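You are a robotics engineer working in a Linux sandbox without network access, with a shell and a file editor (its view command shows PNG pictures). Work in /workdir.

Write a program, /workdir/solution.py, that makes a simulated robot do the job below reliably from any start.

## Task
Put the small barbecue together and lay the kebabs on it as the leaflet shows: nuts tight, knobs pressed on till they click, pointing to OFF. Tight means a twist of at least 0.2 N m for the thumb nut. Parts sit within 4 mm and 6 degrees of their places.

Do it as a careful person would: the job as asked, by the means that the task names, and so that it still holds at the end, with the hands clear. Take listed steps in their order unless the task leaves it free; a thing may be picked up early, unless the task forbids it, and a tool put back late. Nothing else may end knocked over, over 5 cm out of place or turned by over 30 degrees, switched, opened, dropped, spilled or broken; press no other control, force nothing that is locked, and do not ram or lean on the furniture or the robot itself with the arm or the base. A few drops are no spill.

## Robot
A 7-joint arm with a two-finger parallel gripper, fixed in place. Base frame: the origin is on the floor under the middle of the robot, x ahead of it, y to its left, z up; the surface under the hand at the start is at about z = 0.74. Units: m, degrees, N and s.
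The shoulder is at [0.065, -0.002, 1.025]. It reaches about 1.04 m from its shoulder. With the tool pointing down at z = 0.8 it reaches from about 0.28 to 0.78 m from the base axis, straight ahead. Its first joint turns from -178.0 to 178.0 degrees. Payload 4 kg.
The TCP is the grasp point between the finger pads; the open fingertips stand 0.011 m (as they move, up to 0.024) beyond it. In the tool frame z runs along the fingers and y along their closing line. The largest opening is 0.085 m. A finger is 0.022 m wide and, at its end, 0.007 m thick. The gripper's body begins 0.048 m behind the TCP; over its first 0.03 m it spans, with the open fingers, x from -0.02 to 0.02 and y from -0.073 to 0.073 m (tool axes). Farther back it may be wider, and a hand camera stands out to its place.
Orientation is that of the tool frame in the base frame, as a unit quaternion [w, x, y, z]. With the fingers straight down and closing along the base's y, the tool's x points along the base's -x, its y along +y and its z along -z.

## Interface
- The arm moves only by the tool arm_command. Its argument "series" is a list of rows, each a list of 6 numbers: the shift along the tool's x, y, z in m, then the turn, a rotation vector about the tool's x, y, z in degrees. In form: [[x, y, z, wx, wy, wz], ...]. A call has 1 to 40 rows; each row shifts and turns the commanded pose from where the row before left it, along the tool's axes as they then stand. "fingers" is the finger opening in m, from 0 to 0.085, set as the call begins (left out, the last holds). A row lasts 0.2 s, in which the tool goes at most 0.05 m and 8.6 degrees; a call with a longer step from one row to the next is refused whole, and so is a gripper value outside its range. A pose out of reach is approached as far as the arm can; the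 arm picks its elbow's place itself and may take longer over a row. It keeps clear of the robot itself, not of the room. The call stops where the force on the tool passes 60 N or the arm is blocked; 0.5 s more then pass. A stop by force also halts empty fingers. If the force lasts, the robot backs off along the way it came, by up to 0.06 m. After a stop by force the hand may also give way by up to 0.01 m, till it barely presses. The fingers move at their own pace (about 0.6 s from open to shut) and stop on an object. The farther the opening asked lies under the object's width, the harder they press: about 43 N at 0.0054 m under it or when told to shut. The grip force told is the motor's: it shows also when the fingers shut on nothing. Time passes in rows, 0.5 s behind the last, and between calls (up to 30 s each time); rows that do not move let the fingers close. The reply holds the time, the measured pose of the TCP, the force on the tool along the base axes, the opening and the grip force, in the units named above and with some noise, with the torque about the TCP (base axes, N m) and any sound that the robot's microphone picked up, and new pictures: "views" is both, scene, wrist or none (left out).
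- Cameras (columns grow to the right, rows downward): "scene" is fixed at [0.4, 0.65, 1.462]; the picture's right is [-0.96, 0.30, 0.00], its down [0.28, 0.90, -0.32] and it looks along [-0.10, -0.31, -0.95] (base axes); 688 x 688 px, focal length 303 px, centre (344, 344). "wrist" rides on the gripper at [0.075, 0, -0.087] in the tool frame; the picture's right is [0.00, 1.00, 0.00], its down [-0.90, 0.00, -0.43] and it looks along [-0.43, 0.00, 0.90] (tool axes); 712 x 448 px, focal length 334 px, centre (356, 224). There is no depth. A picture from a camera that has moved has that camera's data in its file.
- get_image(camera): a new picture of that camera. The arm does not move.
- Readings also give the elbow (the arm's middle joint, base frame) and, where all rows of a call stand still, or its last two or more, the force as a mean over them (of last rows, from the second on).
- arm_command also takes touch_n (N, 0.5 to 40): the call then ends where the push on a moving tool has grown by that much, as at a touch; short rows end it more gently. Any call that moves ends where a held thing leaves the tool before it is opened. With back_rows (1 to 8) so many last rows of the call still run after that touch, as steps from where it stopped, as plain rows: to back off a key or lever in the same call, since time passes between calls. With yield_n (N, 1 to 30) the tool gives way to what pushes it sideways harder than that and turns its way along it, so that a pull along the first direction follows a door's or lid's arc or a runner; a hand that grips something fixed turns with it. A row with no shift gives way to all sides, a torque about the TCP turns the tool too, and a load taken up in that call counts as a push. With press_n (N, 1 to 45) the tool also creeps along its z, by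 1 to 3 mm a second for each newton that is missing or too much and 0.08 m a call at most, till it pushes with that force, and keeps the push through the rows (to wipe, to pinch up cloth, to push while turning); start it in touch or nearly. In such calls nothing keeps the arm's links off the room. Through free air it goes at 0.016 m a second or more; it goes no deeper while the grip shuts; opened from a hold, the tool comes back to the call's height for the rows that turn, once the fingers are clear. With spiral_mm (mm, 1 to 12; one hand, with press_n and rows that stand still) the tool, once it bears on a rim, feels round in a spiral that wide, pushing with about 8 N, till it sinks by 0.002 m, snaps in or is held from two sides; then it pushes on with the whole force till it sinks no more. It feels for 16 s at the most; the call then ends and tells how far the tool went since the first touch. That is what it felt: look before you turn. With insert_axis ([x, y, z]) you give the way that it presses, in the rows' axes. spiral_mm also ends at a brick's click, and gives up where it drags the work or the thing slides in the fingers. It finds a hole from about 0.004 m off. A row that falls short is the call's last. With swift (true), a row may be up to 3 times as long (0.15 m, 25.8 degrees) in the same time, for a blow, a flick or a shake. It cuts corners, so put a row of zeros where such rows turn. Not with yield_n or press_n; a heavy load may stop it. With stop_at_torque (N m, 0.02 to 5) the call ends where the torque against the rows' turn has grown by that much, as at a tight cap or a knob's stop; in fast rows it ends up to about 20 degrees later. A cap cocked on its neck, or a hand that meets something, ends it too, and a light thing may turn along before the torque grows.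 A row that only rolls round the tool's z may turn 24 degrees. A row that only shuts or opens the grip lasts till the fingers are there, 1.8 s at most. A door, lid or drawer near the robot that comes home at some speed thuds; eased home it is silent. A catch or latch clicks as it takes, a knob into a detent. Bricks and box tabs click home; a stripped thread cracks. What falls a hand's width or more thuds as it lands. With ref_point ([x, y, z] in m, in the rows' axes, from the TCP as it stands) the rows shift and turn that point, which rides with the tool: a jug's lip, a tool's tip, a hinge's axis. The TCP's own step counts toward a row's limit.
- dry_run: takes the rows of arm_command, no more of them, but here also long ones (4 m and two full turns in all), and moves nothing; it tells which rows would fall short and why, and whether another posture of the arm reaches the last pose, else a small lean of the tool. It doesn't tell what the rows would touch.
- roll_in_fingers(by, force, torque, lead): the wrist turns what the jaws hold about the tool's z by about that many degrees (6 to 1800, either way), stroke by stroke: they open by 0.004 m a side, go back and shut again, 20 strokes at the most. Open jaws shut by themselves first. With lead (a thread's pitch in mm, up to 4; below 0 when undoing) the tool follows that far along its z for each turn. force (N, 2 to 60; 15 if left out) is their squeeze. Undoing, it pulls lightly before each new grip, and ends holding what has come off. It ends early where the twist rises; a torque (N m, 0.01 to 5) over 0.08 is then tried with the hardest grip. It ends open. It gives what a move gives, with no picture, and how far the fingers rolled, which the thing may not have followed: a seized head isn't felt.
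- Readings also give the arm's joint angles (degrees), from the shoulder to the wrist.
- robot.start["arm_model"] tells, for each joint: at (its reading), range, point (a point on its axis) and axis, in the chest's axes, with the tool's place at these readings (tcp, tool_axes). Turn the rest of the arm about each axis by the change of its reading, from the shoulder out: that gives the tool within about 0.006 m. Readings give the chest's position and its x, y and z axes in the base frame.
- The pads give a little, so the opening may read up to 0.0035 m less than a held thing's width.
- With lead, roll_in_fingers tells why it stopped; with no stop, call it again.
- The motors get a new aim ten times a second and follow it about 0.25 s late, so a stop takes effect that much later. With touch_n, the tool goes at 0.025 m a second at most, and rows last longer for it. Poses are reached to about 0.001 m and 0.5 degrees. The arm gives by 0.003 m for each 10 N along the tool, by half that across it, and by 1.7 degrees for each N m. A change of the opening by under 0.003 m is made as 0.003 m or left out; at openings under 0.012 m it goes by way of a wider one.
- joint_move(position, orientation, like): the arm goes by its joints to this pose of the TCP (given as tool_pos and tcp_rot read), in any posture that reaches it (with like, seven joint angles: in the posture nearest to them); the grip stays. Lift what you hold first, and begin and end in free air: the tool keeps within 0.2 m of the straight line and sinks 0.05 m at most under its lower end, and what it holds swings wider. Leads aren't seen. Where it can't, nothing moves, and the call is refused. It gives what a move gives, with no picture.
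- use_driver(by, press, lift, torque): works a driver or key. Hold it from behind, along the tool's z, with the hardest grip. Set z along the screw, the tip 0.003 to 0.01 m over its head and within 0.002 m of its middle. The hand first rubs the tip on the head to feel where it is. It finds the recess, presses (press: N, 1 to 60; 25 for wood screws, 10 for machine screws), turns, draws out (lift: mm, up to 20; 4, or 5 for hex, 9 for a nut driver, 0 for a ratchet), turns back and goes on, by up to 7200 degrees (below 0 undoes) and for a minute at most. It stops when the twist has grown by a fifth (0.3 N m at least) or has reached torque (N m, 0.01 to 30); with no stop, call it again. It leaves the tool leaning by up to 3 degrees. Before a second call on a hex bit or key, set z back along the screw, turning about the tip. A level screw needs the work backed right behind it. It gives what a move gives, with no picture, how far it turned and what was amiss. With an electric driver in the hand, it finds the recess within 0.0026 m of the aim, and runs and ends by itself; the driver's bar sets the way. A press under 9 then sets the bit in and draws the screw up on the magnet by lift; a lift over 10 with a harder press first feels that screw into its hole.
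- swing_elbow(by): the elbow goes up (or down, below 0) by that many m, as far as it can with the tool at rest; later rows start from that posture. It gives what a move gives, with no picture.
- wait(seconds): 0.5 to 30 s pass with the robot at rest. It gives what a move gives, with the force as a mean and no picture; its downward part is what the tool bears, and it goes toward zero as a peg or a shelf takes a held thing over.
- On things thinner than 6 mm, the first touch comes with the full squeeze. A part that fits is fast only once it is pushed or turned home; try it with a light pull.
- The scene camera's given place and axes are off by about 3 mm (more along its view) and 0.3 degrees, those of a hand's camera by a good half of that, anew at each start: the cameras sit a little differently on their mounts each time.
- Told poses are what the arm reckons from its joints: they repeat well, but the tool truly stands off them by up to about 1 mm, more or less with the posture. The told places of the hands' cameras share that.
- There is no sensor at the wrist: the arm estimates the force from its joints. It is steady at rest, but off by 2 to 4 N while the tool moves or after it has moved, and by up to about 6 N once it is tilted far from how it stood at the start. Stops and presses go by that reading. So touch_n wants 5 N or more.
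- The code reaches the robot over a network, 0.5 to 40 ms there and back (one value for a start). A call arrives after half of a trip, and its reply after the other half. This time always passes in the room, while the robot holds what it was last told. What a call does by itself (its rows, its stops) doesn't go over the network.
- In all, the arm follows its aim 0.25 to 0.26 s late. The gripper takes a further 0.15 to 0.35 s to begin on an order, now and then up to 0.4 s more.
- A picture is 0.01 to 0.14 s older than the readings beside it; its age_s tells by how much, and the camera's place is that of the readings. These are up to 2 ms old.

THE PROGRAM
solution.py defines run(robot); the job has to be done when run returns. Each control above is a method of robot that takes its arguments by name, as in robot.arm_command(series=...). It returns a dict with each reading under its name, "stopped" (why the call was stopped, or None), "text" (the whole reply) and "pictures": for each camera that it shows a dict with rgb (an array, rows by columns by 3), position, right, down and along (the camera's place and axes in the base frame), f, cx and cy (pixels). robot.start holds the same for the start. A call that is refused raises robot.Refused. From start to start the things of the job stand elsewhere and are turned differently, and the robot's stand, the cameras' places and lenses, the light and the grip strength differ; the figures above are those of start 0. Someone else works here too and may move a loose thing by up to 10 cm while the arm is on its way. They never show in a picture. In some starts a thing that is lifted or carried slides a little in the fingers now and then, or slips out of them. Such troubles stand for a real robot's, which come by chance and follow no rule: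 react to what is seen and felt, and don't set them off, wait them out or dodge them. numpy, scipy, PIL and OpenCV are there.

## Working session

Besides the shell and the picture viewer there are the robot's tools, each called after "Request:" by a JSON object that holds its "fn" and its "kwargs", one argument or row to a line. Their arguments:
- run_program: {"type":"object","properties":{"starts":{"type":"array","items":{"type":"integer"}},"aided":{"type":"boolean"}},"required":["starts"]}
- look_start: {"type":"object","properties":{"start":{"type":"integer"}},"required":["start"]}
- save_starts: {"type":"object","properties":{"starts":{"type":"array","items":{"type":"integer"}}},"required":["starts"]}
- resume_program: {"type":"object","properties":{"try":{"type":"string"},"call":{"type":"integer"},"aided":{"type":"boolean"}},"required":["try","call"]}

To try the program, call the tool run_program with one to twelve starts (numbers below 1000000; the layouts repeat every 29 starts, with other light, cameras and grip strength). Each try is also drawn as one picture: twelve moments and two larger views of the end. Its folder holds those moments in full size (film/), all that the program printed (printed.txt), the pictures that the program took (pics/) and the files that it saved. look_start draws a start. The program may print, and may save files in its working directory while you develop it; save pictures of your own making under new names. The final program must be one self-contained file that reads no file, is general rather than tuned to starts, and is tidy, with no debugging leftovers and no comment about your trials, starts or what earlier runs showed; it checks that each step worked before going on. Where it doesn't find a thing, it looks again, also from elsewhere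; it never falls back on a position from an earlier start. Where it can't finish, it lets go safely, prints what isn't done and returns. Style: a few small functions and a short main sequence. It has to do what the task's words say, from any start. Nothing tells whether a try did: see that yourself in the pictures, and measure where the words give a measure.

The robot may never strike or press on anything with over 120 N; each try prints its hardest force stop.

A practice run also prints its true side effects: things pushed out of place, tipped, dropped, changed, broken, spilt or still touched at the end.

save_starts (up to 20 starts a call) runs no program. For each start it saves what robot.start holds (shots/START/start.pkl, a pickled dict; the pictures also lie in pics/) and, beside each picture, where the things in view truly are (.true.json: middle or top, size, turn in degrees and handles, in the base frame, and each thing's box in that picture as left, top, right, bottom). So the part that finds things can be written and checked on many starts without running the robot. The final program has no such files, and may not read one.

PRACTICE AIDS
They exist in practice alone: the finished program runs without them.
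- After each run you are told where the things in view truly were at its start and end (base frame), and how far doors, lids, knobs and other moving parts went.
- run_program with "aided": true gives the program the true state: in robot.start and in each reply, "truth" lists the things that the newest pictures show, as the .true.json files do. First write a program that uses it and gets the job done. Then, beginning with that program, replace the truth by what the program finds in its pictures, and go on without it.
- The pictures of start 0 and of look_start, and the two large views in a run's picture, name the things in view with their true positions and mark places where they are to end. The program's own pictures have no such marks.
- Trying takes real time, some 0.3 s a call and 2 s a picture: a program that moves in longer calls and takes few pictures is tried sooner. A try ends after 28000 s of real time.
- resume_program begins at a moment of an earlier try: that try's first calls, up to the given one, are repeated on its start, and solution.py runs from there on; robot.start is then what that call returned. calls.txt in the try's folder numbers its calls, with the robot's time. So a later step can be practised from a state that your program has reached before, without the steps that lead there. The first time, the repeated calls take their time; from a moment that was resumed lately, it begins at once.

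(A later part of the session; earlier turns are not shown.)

Request:
{"fn": "run_program", "kwargs": {
  "starts": [29,34,38,40,41,43,44,45,53,54,55,56]
}}

```text
start 29: the program ran to its end; ended at 1129 s after 461 calls; force stops 0; side effects: none; picture: runs/014_start29/film.png
truly, at the start (base frame, m): burner tube middle [0.206, 0.519, 0.75], turned 141.0 degrees; flame cover middle [0.164, 0.64, 0.754], turned -33.0 degrees; burner tube middle [0.072, 0.47, 0.75], turned -38.0 degrees; flame cover middle [0.327, 0.713, 0.754], turned -33.0 degrees; skewer rail middle [-0.057, 0.62, 0.755], turned -97.0 degrees; skewer rail middle [0.058, 0.577, 0.755], turned 56.0 degrees; lamb kebab middle [0.741, 0.135, 0.756], turned -32.0 degrees; lamb kebab middle [0.653, 0.19, 0.756], turned -32.0 degrees; chicken kebab middle [0.785, 0.107, 0.756], turned -32.0 degrees; chicken kebab middle [0.697, 0.162, 0.756], turned -32.0 degrees; gas knob middle [0.464, 0.139, 0.75], turned 65.0 degrees; gas knob middle [0.562, 0.192, 0.75], turned 38.0 degrees; thumb nut middle [0.17, 0.327, 0.748], turned 79.0 degrees; thumb nut middle [0.233, 0.275, 0.748], turned -122.0 degrees; thumb nut middle [0.654, 0.421, 0.748], turned -16.0 degrees
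truly, at the end (base frame, m): flame cover middle [0.353, 0.447, 0.804], turned -33.0 degrees; flame cover middle [0.456, 0.379, 0.804], turned -33.0 degrees; skewer rail middle [0.455, 0.491, 0.84], turned 147.0 degrees; skewer rail middle [0.354, 0.335, 0.84], turned -33.0 degrees; lamb kebab middle [0.741, 0.135, 0.756], turned -32.0 degrees; lamb kebab middle [0.653, 0.19, 0.756], turned -32.0 degrees; chicken kebab middle [0.785, 0.107, 0.756], turned -32.0 degrees; chicken kebab middle [0.697, 0.162, 0.756], turned -32.0 degrees; gas knob middle [0.464, 0.139, 0.75], turned 65.0 degrees; gas knob middle [0.562, 0.192, 0.75], turned 38.0 degrees; thumb nut middle [0.57, 0.416, 0.837], turned 92.0 degrees; thumb nut middle [0.481, 0.206, 0.748], turned -89.0 degrees; thumb nut middle [0.339, 0.566, 0.837], turned -127.0 degrees; thumb nut middle [0.602, 0.289, 0.748], turned -95.0 degrees; kebab tray middle [0.719, 0.149, 0.746], turned -32.0 degrees; leaflet middle [0.602, 0.64, 0.873], turned -28.0 degrees
flame cover, right: it is no longer where it was
thumb nut, back right: it is not seen in its seat
thumb nut, back right: it does not go into its seat
thumb nut, back right: it does not go into its seat
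thumb nut, back right: it does not go into its seat
thumb nut, back right: it does not go into its seat
thumb nut, back right: it does not go into its seat
thumb nut, back right: it does not go into its seat
thumb nut, back right: it does not go into its seat
Stopped: the back right thumb nut could not be fitted. Not done: back right thumb nut, front left thumb nut, front right thumb nut, left gas knob, right gas knob, outer left lamb kebab, inner left lamb kebab, inner right chicken kebab, outer right chicken kebab
sim 1129.3 real 2248 cpu 48 MB 257

start 34: the program ran to its end; ended at 1635 s after 589 calls; force stops 0; side effects: none; picture: runs/014_start34/film.png
truly, at the start (base frame, m): burner tube middle [0.173, 0.545, 0.75], turned -71.0 degrees; flame cover middle [0.357, 0.652, 0.754], turned -62.0 degrees; burner tube middle [0.216, 0.478, 0.75], turned -56.0 degrees; flame cover middle [0.397, 0.584, 0.754], turned -64.0 degrees; skewer rail middle [0.222, 0.82, 0.755], turned 46.0 degrees; skewer rail middle [0.304, 0.703, 0.755], turned 24.0 degrees; lamb kebab middle [0.698, -0.054, 0.756], turned -58.0 degrees; lamb kebab middle [0.643, 0.035, 0.756], turned -58.0 degrees; chicken kebab middle [0.725, -0.098, 0.756], turned -58.0 degrees; chicken kebab middle [0.67, -0.009, 0.756], turned -58.0 degrees; gas knob middle [0.401, 0.104, 0.75], turned 156.0 degrees; gas knob middle [0.571, 0.092, 0.75], turned -48.0 degrees; thumb nut middle [0.232, 0.392, 0.748], turned 83.0 degrees; thumb nut middle [0.262, 0.31, 0.748], turned -85.0 degrees; thumb nut middle [0.616, 0.198, 0.748], turned -121.0 degrees; thumb nut middle [0.665, 0.302, 0.748], turned -118.0 degrees
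truly, at the end (base frame, m): flame cover middle [0.503, 0.276, 0.804], turned -60.0 degrees; flame cover middle [0.441, 0.384, 0.804], turned -60.0 degrees; skewer rail middle [0.392, 0.282, 0.84], turned 120.0 degrees; skewer rail middle [0.551, 0.376, 0.84], turned 120.0 degrees; lamb kebab middle [0.405, 0.377, 0.844], turned -60.0 degrees; lamb kebab middle [0.429, 0.333, 0.844], turned -60.0 degrees; chicken kebab middle [0.725, -0.098, 0.756], turned -58.0 degrees; chicken kebab middle [0.703, -0.05, 0.756], turned -59.0 degrees; gas knob middle [0.384, 0.206, 0.793], turned -59.0 degrees; gas knob middle [0.321, 0.313, 0.793], turned -60.0 degrees; thumb nut middle [0.622, 0.257, 0.837], turned -42.0 degrees; thumb nut middle [0.461, 0.163, 0.837], turned -69.0 degrees; thumb nut middle [0.322, 0.401, 0.837], turned 30.0 degrees; thumb nut middle [0.482, 0.495, 0.837], turned -59.0 degrees; kebab tray middle [0.684, -0.031, 0.746], turned -58.0 degrees
chicken kebab, inner right: the jaws did not get it
chicken kebab, inner right: the jaws did not get it
chicken kebab, inner right: the jaws did not get it
chicken kebab, inner right: the jaws did not get it
chicken kebab, inner right: the jaws did not get it
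chicken kebab, inner right: the jaws did not get it
chicken kebab, inner right: the jaws did not get it
chicken kebab, inner right: the jaws did not get it
Stopped: the inner right chicken kebab could not be fitted. Not done: inner right chicken kebab, outer right chicken kebab
sim 1635.3 real 2638 cpu 61 MB 252

start 38: the program ran to its end; ended at 2034 s after 825 calls; force stops 0; side effects: sg kebab1 broken; picture: runs/014_start38/film.png
truly, at the start (base frame, m): burner tube middle [0.063, 0.563, 0.75], turned 155.0 degrees; flame cover middle [0.289, 0.568, 0.754], turned -48.0 degrees; burner tube middle [0.197, 0.402, 0.75], turned -58.0 degrees; flame cover middle [0.404, 0.546, 0.754], turned -64.0 degrees; skewer rail middle [0.052, 0.671, 0.755], turned 39.0 degrees; skewer rail middle [0.183, 0.563, 0.755], turned 43.0 degrees; lamb kebab middle [0.711, -0.048, 0.756], turned -25.0 degrees; lamb kebab middle [0.617, -0.003, 0.756], turned -25.0 degrees; chicken kebab middle [0.758, -0.07, 0.756], turned -25.0 degrees; chicken kebab middle [0.664, -0.025, 0.756], turned -25.0 degrees; gas knob middle [0.433, 0.023, 0.75], turned -28.0 degrees; gas knob middle [0.37, 0.09, 0.75], turned 26.0 degrees; thumb nut middle [0.135, 0.431, 0.748], turned -169.0 degrees; thumb nut middle [0.291, 0.156, 0.748], turned 37.0 degrees; thumb nut middle [0.707, 0.279, 0.748], turned -113.0 degrees; thumb nut middle [0.646, 0.306, 0.748], turned 111.0 degrees
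truly, at the end (base frame, m): flame cover middle [0.41, 0.336, 0.804], turned -49.0 degrees; flame cover middle [0.492, 0.243, 0.804], turned -49.0 degrees; skewer rail middle [0.38, 0.228, 0.84], turned -49.0 degrees; skewer rail middle [0.52, 0.35, 0.84], turned -49.0 degrees; lamb kebab middle [0.374, 0.323, 0.844], turned -49.0 degrees; lamb kebab middle [0.402, 0.266, 0.843], turned -11.0 degrees; chicken kebab middle [0.758, -0.07, 0.756], turned -25.0 degrees; chicken kebab middle [0.664, -0.025, 0.756], turned -25.0 degrees; gas knob middle [0.306, 0.245, 0.793], turned -49.0 degrees; gas knob middle [0.387, 0.152, 0.793], turned -49.0 degrees; thumb nut middle [0.431, 0.454, 0.837], turned 171.0 degrees; thumb nut middle [0.29, 0.332, 0.837], turned 108.0 degrees; thumb nut middle [0.611, 0.246, 0.837], turned -116.0 degrees; thumb nut middle [0.471, 0.124, 0.837], turned 80.0 degrees
lamb kebab, inner left: it does not go into its seat
lamb kebab, inner left: none found that the hand can take
lamb kebab, inner left: none found that the hand can take
lamb kebab, inner left: none found that the hand can take
lamb kebab, inner left: none found that the hand can take
lamb kebab, inner left: none found that the hand can take
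lamb kebab, inner left: none found that the hand can take
lamb kebab, inner left: none found that the hand can take
Stopped: the inner left lamb kebab could not be fitted. Not done: inner left lamb kebab, inner right chicken kebab, outer right chicken kebab
sim 2034.0 real 3144 cpu 48 MB 261

start 40: the program ran to its end; ended at 1557 s after 553 calls; force stops 0; side effects: none; picture: runs/014_start40/film.png
truly, at the start (base frame, m): burner tube middle [0.402, 0.149, 0.75], turned -89.0 degrees; flame cover middle [0.612, 0.111, 0.754], turned -86.0 degrees; burner tube middle [0.394, 0.068, 0.75], turned -96.0 degrees; flame cover middle [0.727, -0.043, 0.754], turned 15.0 degrees; skewer rail middle [0.618, 0.347, 0.755], turned 168.0 degrees; skewer rail middle [0.614, 0.246, 0.755], turned 2.0 degrees; lamb kebab middle [0.599, -0.558, 0.756], turned -72.0 degrees; lamb kebab middle [0.567, -0.459, 0.756], turned -72.0 degrees; chicken kebab middle [0.615, -0.608, 0.756], turned -72.0 degrees; chicken kebab middle [0.583, -0.509, 0.756], turned -72.0 degrees; gas knob middle [0.386, -0.365, 0.75], turned -42.0 degrees; gas knob middle [0.721, -0.278, 0.75], turned -150.0 degrees; thumb nut middle [0.407, -0.02, 0.748], turned -64.0 degrees; thumb nut middle [0.443, -0.35, 0.748], turned 177.0 degrees; thumb nut middle [0.36, -0.182, 0.748], turned -123.0 degrees; thumb nut middle [0.715, -0.209, 0.748], turned 146.0 degrees
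truly, at the end (base frame, m): flame cover middle [0.557, -0.09, 0.804], turned -84.0 degrees; flame cover middle [0.569, -0.213, 0.804], turned 96.0 degrees; skewer rail middle [0.47, -0.161, 0.84], turned 96.0 degrees; skewer rail middle [0.654, -0.142, 0.84], turned -84.0 degrees; lamb kebab middle [0.525, -0.13, 0.844], turned -84.0 degrees; lamb kebab middle [0.523, -0.081, 0.844], turned -84.0 degrees; chicken kebab middle [0.536, -0.229, 0.844], turned -84.0 degrees; chicken kebab middle [0.532, -0.18, 0.844], turned -84.0 degrees; gas knob middle [0.419, -0.104, 0.793], turned -85.0 degrees; gas knob middle [0.432, -0.227, 0.793], turned -84.0 degrees; thumb nut middle [0.484, -0.298, 0.837], turned -69.0 degrees; thumb nut middle [0.669, -0.28, 0.837], turned 138.0 degrees; thumb nut middle [0.641, -0.005, 0.837], turned -147.0 degrees; thumb nut middle [0.456, -0.024, 0.837], turned 180.0 degrees
flame cover, right: it does not go into its seat
thumb nut, front left: the fingers met something on their way down
chicken kebab, inner right: it sits askew
sim 1556.5 real 2642 cpu 71 MB 258

start 41: the program ran to its end; ended at 1548 s after 536 calls; force stops 0; side effects: none; picture: runs/014_start41/film.png
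truly, at the start (base frame, m): burner tube middle [0.628, 0.078, 0.75], turned -127.0 degrees; flame cover middle [0.791, -0.038, 0.754], turned -132.0 degrees; burner tube middle [0.632, 0.007, 0.75], turned -129.0 degrees; flame cover middle [0.852, -0.18, 0.754], turned 51.0 degrees; skewer rail middle [0.831, 0.186, 0.755], turned -69.0 degrees; skewer rail middle [0.738, 0.09, 0.755], turned -38.0 degrees; lamb kebab middle [0.254, -0.554, 0.756], turned -127.0 degrees; lamb kebab middle [0.317, -0.472, 0.756], turned -127.0 degrees; chicken kebab middle [0.222, -0.596, 0.756], turned -127.0 degrees; chicken kebab middle [0.285, -0.513, 0.756], turned -127.0 degrees; gas knob middle [0.259, -0.306, 0.75], turned 87.0 degrees; gas knob middle [0.448, -0.463, 0.75], turned -159.0 degrees; thumb nut middle [0.525, -0.055, 0.748], turned 140.0 degrees; thumb nut middle [0.647, -0.094, 0.748], turned -20.0 degrees; thumb nut middle [0.542, -0.479, 0.748], turned 130.0 degrees; thumb nut middle [0.723, -0.301, 0.748], turned -29.0 degrees
truly, at the end (base frame, m): flame cover middle [0.591, -0.207, 0.804], turned -128.0 degrees; flame cover middle [0.514, -0.304, 0.804], turned 52.0 degrees; skewer rail middle [0.479, -0.197, 0.84], turned 52.0 degrees; skewer rail middle [0.624, -0.312, 0.84], turned 52.0 degrees; lamb kebab middle [0.571, -0.175, 0.844], turned -128.0 degrees; lamb kebab middle [0.541, -0.214, 0.844], turned -128.0 degrees; chicken kebab middle [0.478, -0.292, 0.844], turned -128.0 degrees; chicken kebab middle [0.507, -0.251, 0.844], turned -128.0 degrees; gas knob middle [0.482, -0.121, 0.793], turned -129.0 degrees; gas knob middle [0.405, -0.218, 0.793], turned -128.0 degrees; thumb nut middle [0.393, -0.306, 0.837], turned -2.0 degrees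; thumb nut middle [0.54, -0.421, 0.837], turned 164.0 degrees; thumb nut middle [0.71, -0.204, 0.837], turned -120.0 degrees; thumb nut middle [0.564, -0.089, 0.837], turned -9.0 degrees
thumb nut, back left: it is no longer where it was
chicken kebab, inner right: it does not go into its seat
chicken kebab, outer right: it sits askew
sim 1548.4 real 2650 cpu 81 MB 255

start 43: the program ran to its end; ended at 2066 s after 734 calls; force stops 0; side effects: none; picture: runs/014_start43/film.png
truly, at the start (base frame, m): burner tube middle [0.226, 0.385, 0.75], turned -48.0 degrees; flame cover middle [0.391, 0.459, 0.754], turned -73.0 degrees; burner tube middle [0.271, 0.299, 0.75], turned -91.0 degrees; flame cover middle [0.502, 0.407, 0.754], turned -71.0 degrees; skewer rail middle [0.277, 0.628, 0.755], turned 39.0 degrees; skewer rail middle [0.254, 0.484, 0.755], turned -147.0 degrees; lamb kebab middle [0.79, -0.203, 0.756], turned -50.0 degrees; lamb kebab middle [0.724, -0.123, 0.756], turned -50.0 degrees; chicken kebab middle [0.824, -0.242, 0.756], turned -50.0 degrees; chicken kebab middle [0.757, -0.163, 0.756], turned -50.0 degrees; gas knob middle [0.442, -0.157, 0.75], turned -76.0 degrees; gas knob middle [0.551, -0.107, 0.75], turned 124.0 degrees; thumb nut middle [0.365, 0.348, 0.748], turned 63.0 degrees; thumb nut middle [0.303, 0.081, 0.748], turned -124.0 degrees; thumb nut middle [0.723, 0.158, 0.748], turned -69.0 degrees
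truly, at the end (base frame, m): flame cover middle [0.474, 0.203, 0.804], turned -60.0 degrees; flame cover middle [0.537, 0.097, 0.804], turned -60.0 degrees; skewer rail middle [0.585, 0.197, 0.84], turned -59.0 degrees; skewer rail middle [0.426, 0.102, 0.84], turned 120.0 degrees; lamb kebab middle [0.79, -0.203, 0.756], turned -50.0 degrees; lamb kebab middle [0.724, -0.123, 0.756], turned -50.0 degrees; chicken kebab middle [0.824, -0.242, 0.756], turned -50.0 degrees; chicken kebab middle [0.757, -0.163, 0.756], turned -50.0 degrees; gas knob middle [0.442, -0.157, 0.75], turned -76.0 degrees; gas knob middle [0.551, -0.107, 0.75], turned 124.0 degrees; thumb nut middle [0.355, 0.221, 0.837], turned 40.0 degrees; thumb nut middle [0.655, 0.078, 0.837], turned -132.0 degrees; thumb nut middle [0.443, -0.042, 0.748], turned -156.0 degrees; thumb nut middle [0.515, 0.315, 0.837], turned -14.0 degrees
flame cover, left: it slipped out of the jaws
flame cover, right: stopped in row 4: the held thing left the tool; the commanded pose is now the measured one
thumb nut, back right: it slipped out of the jaws
thumb nut, front right: none found that the hand can take
thumb nut, front right: none found that the hand can take
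thumb nut, front right: none found that the hand can take
thumb nut, front right: none found that the hand can take
thumb nut, front right: none found that the hand can take
thumb nut, front right: none found that the hand can take
thumb nut, front right: none found that the hand can take
thumb nut, front right: none found that the hand can take
Stopped: the front right thumb nut could not be fitted. Not done: front right thumb nut, left gas knob, right gas knob, outer left lamb kebab, inner left lamb kebab, inner right chicken kebab, outer right chicken kebab
sim 2065.8 real 3253 cpu 324 MB 247

start 44: the program ran to its end; ended at 1586 s after 576 calls; force stops 0; side effects: none; picture: runs/014_start44/film.png
truly, at the start (base frame, m): burner tube middle [0.046, 0.493, 0.75], turned -44.0 degrees; flame cover middle [0.231, 0.634, 0.754], turned -50.0 degrees; burner tube middle [0.114, 0.446, 0.75], turned -70.0 degrees; flame cover middle [0.277, 0.548, 0.754], turned 134.0 degrees; skewer rail middle [-0.014, 0.742, 0.755], turned 86.0 degrees; skewer rail middle [0.13, 0.652, 0.755], turned 38.0 degrees; lamb kebab middle [0.703, 0.098, 0.756], turned -43.0 degrees; lamb kebab middle [0.627, 0.169, 0.756], turned -43.0 degrees; chicken kebab middle [0.741, 0.063, 0.756], turned -43.0 degrees; chicken kebab middle [0.665, 0.134, 0.756], turned -43.0 degrees; gas knob middle [0.376, 0.091, 0.75], turned 127.0 degrees; gas knob middle [0.45, 0.123, 0.75], turned -130.0 degrees; thumb nut middle [0.12, 0.343, 0.748], turned 101.0 degrees; thumb nut middle [0.18, 0.262, 0.748], turned -85.0 degrees; thumb nut middle [0.438, 0.04, 0.748], turned 33.0 degrees; thumb nut middle [0.873, 0.049, 0.748], turned 117.0 degrees
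truly, at the end (base frame, m): flame cover middle [0.348, 0.401, 0.804], turned -47.0 degrees; flame cover middle [0.432, 0.311, 0.804], turned 133.0 degrees; skewer rail middle [0.322, 0.293, 0.84], turned 133.0 degrees; skewer rail middle [0.457, 0.419, 0.84], turned 133.0 degrees; lamb kebab middle [0.312, 0.385, 0.844], turned -47.0 degrees; lamb kebab middle [0.348, 0.351, 0.844], turned -47.0 degrees; chicken kebab middle [0.415, 0.277, 0.844], turned -47.0 degrees; chicken kebab middle [0.381, 0.314, 0.844], turned -47.0 degrees; gas knob middle [0.331, 0.216, 0.793], turned -47.0 degrees; gas knob middle [0.247, 0.307, 0.793], turned -46.0 degrees; thumb nut middle [0.552, 0.319, 0.837], turned 10.0 degrees; thumb nut middle [0.227, 0.393, 0.837], turned -101.0 degrees; thumb nut middle [0.363, 0.52, 0.837], turned 103.0 degrees; thumb nut middle [0.416, 0.192, 0.837], turned 117.0 degrees
thumb nut, front right: it does not go into its seat
chicken kebab, outer right: it sits askew
sim 1586.2 real 2680 cpu 46 MB 253

start 45: the program ran to its end; ended at 1453 s after 498 calls; force stops 0; side effects: none; picture: runs/014_start45/film.png
truly, at the start (base frame, m): burner tube middle [0.537, 0.291, 0.75], turned -110.0 degrees; flame cover middle [0.611, 0.201, 0.754], turned -105.0 degrees; burner tube middle [0.406, 0.228, 0.75], turned -85.0 degrees; flame cover middle [0.59, 0.116, 0.754], turned -94.0 degrees; skewer rail middle [0.527, 0.364, 0.755], turned -12.0 degrees; skewer rail middle [0.523, 0.483, 0.755], turned -40.0 degrees; lamb kebab middle [0.386, -0.45, 0.756], turned -99.0 degrees; lamb kebab middle [0.404, -0.348, 0.756], turned -99.0 degrees; chicken kebab middle [0.378, -0.501, 0.756], turned -99.0 degrees;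 chicken kebab middle [0.395, -0.399, 0.756], turned -99.0 degrees; gas knob middle [0.255, -0.153, 0.75], turned -16.0 degrees; gas knob middle [0.276, -0.047, 0.75], turned 24.0 degrees; thumb nut middle [0.367, 0.146, 0.748], turned -72.0 degrees; thumb nut middle [0.319, 0.065, 0.748], turned 134.0 degrees; thumb nut middle [0.293, 0.016, 0.748], turned -118.0 degrees; thumb nut middle [0.661, -0.139, 0.748], turned -80.0 degrees
truly, at the end (base frame, m): flame cover middle [0.496, -0.037, 0.804], turned -104.0 degrees; flame cover middle [0.467, -0.157, 0.804], turned -103.0 degrees; skewer rail middle [0.572, -0.118, 0.84], turned 77.0 degrees; skewer rail middle [0.39, -0.075, 0.84], turned 77.0 degrees; lamb kebab middle [0.463, -0.016, 0.844], turned -103.0 degrees; lamb kebab middle [0.453, -0.065, 0.844], turned -103.0 degrees; chicken kebab middle [0.427, -0.161, 0.844], turned -104.0 degrees; chicken kebab middle [0.44, -0.113, 0.844], turned -103.0 degrees; gas knob middle [0.332, -0.125, 0.793], turned -103.0 degrees; gas knob middle [0.361, -0.004, 0.793], turned -104.0 degrees; thumb nut middle [0.603, 0.016, 0.837], turned -58.0 degrees; thumb nut middle [0.358, -0.209, 0.837], turned -103.0 degrees; thumb nut middle [0.539, -0.253, 0.837], turned -174.0 degrees; thumb nut middle [0.422, 0.059, 0.837], turned -65.0 degrees; kebab tray middle [0.391, -0.425, 0.746], turned -99.0 degrees
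gas knob, right: it is no longer where it was
sim 1453.0 real 2543 cpu 47 MB 255

start 53: the program ran to its end; ended at 734 s after 398 calls; force stops 0; side effects: none; picture: runs/014_start53/film.png
truly, at the start (base frame, m): burner tube middle [0.297, 0.425, 0.75], turned 69.0 degrees; flame cover middle [0.394, 0.552, 0.754], turned -55.0 degrees; burner tube middle [0.279, 0.266, 0.75], turned -133.0 degrees; flame cover middle [0.5, 0.539, 0.754], turned -52.0 degrees; skewer rail middle [0.21, 0.653, 0.755], turned 16.0 degrees; skewer rail middle [0.336, 0.591, 0.755], turned 39.0 degrees; lamb kebab middle [0.814, -0.058, 0.756], turned -53.0 degrees; lamb kebab middle [0.752, 0.026, 0.756], turned -53.0 degrees; chicken kebab middle [0.845, -0.1, 0.756], turned -53.0 degrees; chicken kebab middle [0.783, -0.016, 0.756], turned -53.0 degrees; gas knob middle [0.368, 0.167, 0.75], turned -98.0 degrees; gas knob middle [0.564, -0.007, 0.75], turned -41.0 degrees; thumb nut middle [0.483, 0.453, 0.748], turned 78.0 degrees; thumb nut middle [0.2, 0.371, 0.748], turned 112.0 degrees; thumb nut middle [0.475, 0.006, 0.748], turned -11.0 degrees
truly, at the end (base frame, m): flame cover middle [0.5, 0.31, 0.804], turned -53.0 degrees; burner tube middle [0.574, 0.211, 0.776], turned 127.0 degrees; flame cover middle [0.517, 0.505, 0.752], turned 108.0 degrees; skewer rail middle [0.21, 0.653, 0.755], turned 16.0 degrees; skewer rail middle [0.336, 0.591, 0.755], turned 39.0 degrees; lamb kebab middle [0.814, -0.058, 0.756], turned -53.0 degrees; lamb kebab middle [0.752, 0.026, 0.756], turned -53.0 degrees; chicken kebab middle [0.845, -0.1, 0.756], turned -53.0 degrees; chicken kebab middle [0.783, -0.016, 0.756], turned -53.0 degrees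; gas knob middle [0.368, 0.167, 0.75], turned -98.0 degrees; gas knob middle [0.564, -0.007, 0.75], turned -41.0 degrees; thumb nut middle [0.481, 0.45, 0.748], turned 82.0 degrees; thumb nut middle [0.2, 0.371, 0.748], turned 112.0 degrees; thumb nut middle [0.475, 0.006, 0.748], turned -11.0 degrees
flame cover, right: stopped in row 8: the held thing left the tool; the commanded pose is now the measured one
flame cover, right: none found that the hand can take
flame cover, right: it is no longer where it was
flame cover, right: none found that the hand can take
flame cover, right: none found that the hand can take
flame cover, right: it is no longer where it was
flame cover, right: none found that the hand can take
flame cover, right: none found that the hand can take
Stopped: the right flame cover could not be fitted. Not done: right flame cover, back skewer rail, front skewer rail, back left thumb nut, back right thumb nut, front left thumb nut, front right thumb nut, left gas knob, right gas knob, outer left lamb kebab, inner left lamb kebab, inner right chicken kebab, outer right chicken kebab
sim 733.5 real 1074 cpu 46 MB 248

start 54: the program ran to its end; ended at 1552 s after 556 calls; force stops 0; side effects: none; picture: runs/014_start54/film.png
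truly, at the start (base frame, m): burner tube middle [0.12, 0.533, 0.75], turned 153.0 degrees; flame cover middle [0.224, 0.697, 0.754], turned -50.0 degrees; burner tube middle [-0.013, 0.808, 0.75], turned 123.0 degrees; flame cover middle [0.309, 0.646, 0.754], turned -53.0 degrees; skewer rail middle [0.081, 0.74, 0.755], turned 38.0 degrees; skewer rail middle [0.139, 0.71, 0.755], turned 35.0 degrees; lamb kebab middle [0.703, 0.08, 0.756], turned -60.0 degrees; lamb kebab middle [0.651, 0.17, 0.756], turned -60.0 degrees; chicken kebab middle [0.729, 0.035, 0.756], turned -60.0 degrees; chicken kebab middle [0.677, 0.125, 0.756], turned -60.0 degrees; gas knob middle [0.233, 0.291, 0.75], turned -47.0 degrees; gas knob middle [0.559, 0.446, 0.75], turned 36.0 degrees; thumb nut middle [0.178, 0.358, 0.748], turned -140.0 degrees; thumb nut middle [0.128, 0.402, 0.748], turned -152.0 degrees; thumb nut middle [0.615, 0.409, 0.748], turned 115.0 degrees; thumb nut middle [0.604, 0.262, 0.748], turned 13.0 degrees
truly, at the end (base frame, m): flame cover middle [0.357, 0.459, 0.804], turned -50.0 degrees; flame cover middle [0.436, 0.365, 0.804], turned -50.0 degrees; skewer rail middle [0.326, 0.352, 0.84], turned 130.0 degrees; skewer rail middle [0.468, 0.473, 0.84], turned 130.0 degrees; lamb kebab middle [0.323, 0.448, 0.844], turned -50.0 degrees; lamb kebab middle [0.354, 0.409, 0.844], turned -50.0 degrees; chicken kebab middle [0.42, 0.333, 0.844], turned -50.0 degrees; chicken kebab middle [0.386, 0.371, 0.844], turned -50.0 degrees; gas knob middle [0.252, 0.37, 0.793], turned -50.0 degrees; gas knob middle [0.331, 0.276, 0.793], turned -50.0 degrees; thumb nut middle [0.415, 0.246, 0.837], turned -174.0 degrees; thumb nut middle [0.379, 0.577, 0.837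], turned -171.0 degrees; thumb nut middle [0.237, 0.458, 0.837], turned -150.0 degrees; thumb nut middle [0.557, 0.366, 0.837], turned 12.0 degrees
burner tube, right: it does not go into its seat
flame cover, right: it does not go into its seat
sim 1551.5 real 2627 cpu 52 MB 258

start 55: the program ran to its end; ended at 500 s after 274 calls; force stops 0; side effects: none; picture: runs/014_start55/film.png
truly, at the start (base frame, m): burner tube middle [0.478, 0.547, 0.75], turned -83.0 degrees; flame cover middle [0.77, 0.561, 0.754], turned -97.0 degrees; burner tube middle [0.486, 0.503, 0.75], turned -83.0 degrees; flame cover middle [0.591, 0.444, 0.754], turned 107.0 degrees; skewer rail middle [0.577, 0.736, 0.755], turned 165.0 degrees; skewer rail middle [0.644, 0.625, 0.755], turned 4.0 degrees; lamb kebab middle [0.71, -0.224, 0.756], turned -81.0 degrees; lamb kebab middle [0.693, -0.122, 0.756], turned -81.0 degrees; chicken kebab middle [0.718, -0.276, 0.756], turned -81.0 degrees; chicken kebab middle [0.701, -0.173, 0.756], turned -81.0 degrees; gas knob middle [0.549, 0.019, 0.75], turned -173.0 degrees; gas knob middle [0.721, -0.011, 0.75], turned -75.0 degrees; thumb nut middle [0.457, 0.289, 0.748], turned 41.0 degrees; thumb nut middle [0.463, 0.376, 0.748], turned 59.0 degrees; thumb nut middle [0.48, 0.084, 0.748], turned 151.0 degrees; thumb nut middle [0.477, 0.177, 0.748], turned 80.0 degrees
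truly, at the end (base frame, m): burner tube middle [0.67, 0.17, 0.776], turned -82.0 degrees; flame cover middle [0.45, 0.5, 0.754], turned -170.0 degrees; flame cover middle [0.657, 0.255, 0.787], turned -104.0 degrees; skewer rail middle [0.577, 0.736, 0.755], turned 165.0 degrees; skewer rail middle [0.644, 0.625, 0.755], turned 4.0 degrees; lamb kebab middle [0.71, -0.224, 0.756], turned -81.0 degrees; lamb kebab middle [0.693, -0.122, 0.756], turned -81.0 degrees; chicken kebab middle [0.718, -0.276, 0.756], turned -81.0 degrees; chicken kebab middle [0.701, -0.173, 0.756], turned -81.0 degrees; gas knob middle [0.549, 0.019, 0.75], turned -173.0 degrees; gas knob middle [0.721, -0.011, 0.75], turned -75.0 degrees; thumb nut middle [0.457, 0.289, 0.748], turned 41.0 degrees; thumb nut middle [0.463, 0.376, 0.748], turned 59.0 degrees; thumb nut middle [0.48, 0.084, 0.748], turned 151.0 degrees
flame cover, left: it does not go into its seat
flame cover, left: the jaws did not get it
flame cover, left: it does not go into its seat
flame cover, left: it does not go into its seat
flame cover, left: it does not go into its seat
flame cover, left: it does not go into its seat
flame cover, left: it does not go into its seat
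flame cover, left: it does not go into its seat
Stopped: the left flame cover could not be fitted. Not done: left flame cover, right flame cover, back skewer rail, front skewer rail, back left thumb nut, back right thumb nut, front left thumb nut, front right thumb nut, left gas knob, right gas knob, outer left lamb kebab, inner left lamb kebab, inner right chicken kebab, outer right chicken kebab
sim 499.5 real 894 cpu 35 MB 253

start 56: the program ran to its end; ended at 1460 s after 510 calls; force stops 0; side effects: none; picture: runs/014_start56/film.png
truly, at the start (base frame, m): burner tube middle [0.454, 0.253, 0.75], turned -81.0 degrees; flame cover middle [0.711, 0.398, 0.754], turned -84.0 degrees; burner tube middle [0.47, 0.346, 0.75], turned -74.0 degrees; flame cover middle [0.67, 0.274, 0.754], turned 86.0 degrees; skewer rail middle [0.488, 0.515, 0.755], turned 12.0 degrees; skewer rail middle [0.593, 0.458, 0.755], turned 7.0 degrees; lamb kebab middle [0.621, -0.418, 0.756], turned -71.0 degrees; lamb kebab middle [0.587, -0.32, 0.756], turned -71.0 degrees; chicken kebab middle [0.638, -0.467, 0.756], turned -71.0 degrees; chicken kebab middle [0.604, -0.369, 0.756], turned -71.0 degrees; gas knob middle [0.417, -0.059, 0.75], turned -10.0 degrees; gas knob middle [0.447, -0.144, 0.75], turned -123.0 degrees; thumb nut middle [0.373, 0.1, 0.748], turned 13.0 degrees; thumb nut middle [0.439, 0.193, 0.748], turned -45.0 degrees; thumb nut middle [0.74, -0.138, 0.748], turned -50.0 degrees; thumb nut middle [0.785, -0.082, 0.748], turned 59.0 degrees
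truly, at the end (base frame, m): flame cover middle [0.604, 0.105, 0.804], turned -83.0 degrees; flame cover middle [0.621, -0.017, 0.804], turned 98.0 degrees; skewer rail middle [0.52, 0.031, 0.84], turned -82.0 degrees; skewer rail middle [0.705, 0.055, 0.84], turned -83.0 degrees; lamb kebab middle [0.566, 0.114, 0.844], turned -82.0 degrees; lamb kebab middle [0.573, 0.064, 0.844], turned -82.0 degrees; chicken kebab middle [0.585, -0.035, 0.844], turned -83.0 degrees; chicken kebab middle [0.581, 0.015, 0.844], turned -82.0 degrees; gas knob middle [0.484, -0.036, 0.793], turned -82.0 degrees; gas knob middle [0.468, 0.087, 0.793], turned -82.0 degrees; thumb nut middle [0.687, 0.193, 0.837], turned 48.0 degrees; thumb nut middle [0.723, -0.081, 0.837], turned -78.0 degrees; thumb nut middle [0.502, 0.168, 0.837], turned 77.0 degrees; thumb nut middle [0.539, -0.105, 0.837], turned 23.0 degrees
chicken kebab, outer right: it sits askew
sim 1460.0 real 2501 cpu 47 MB 252
```

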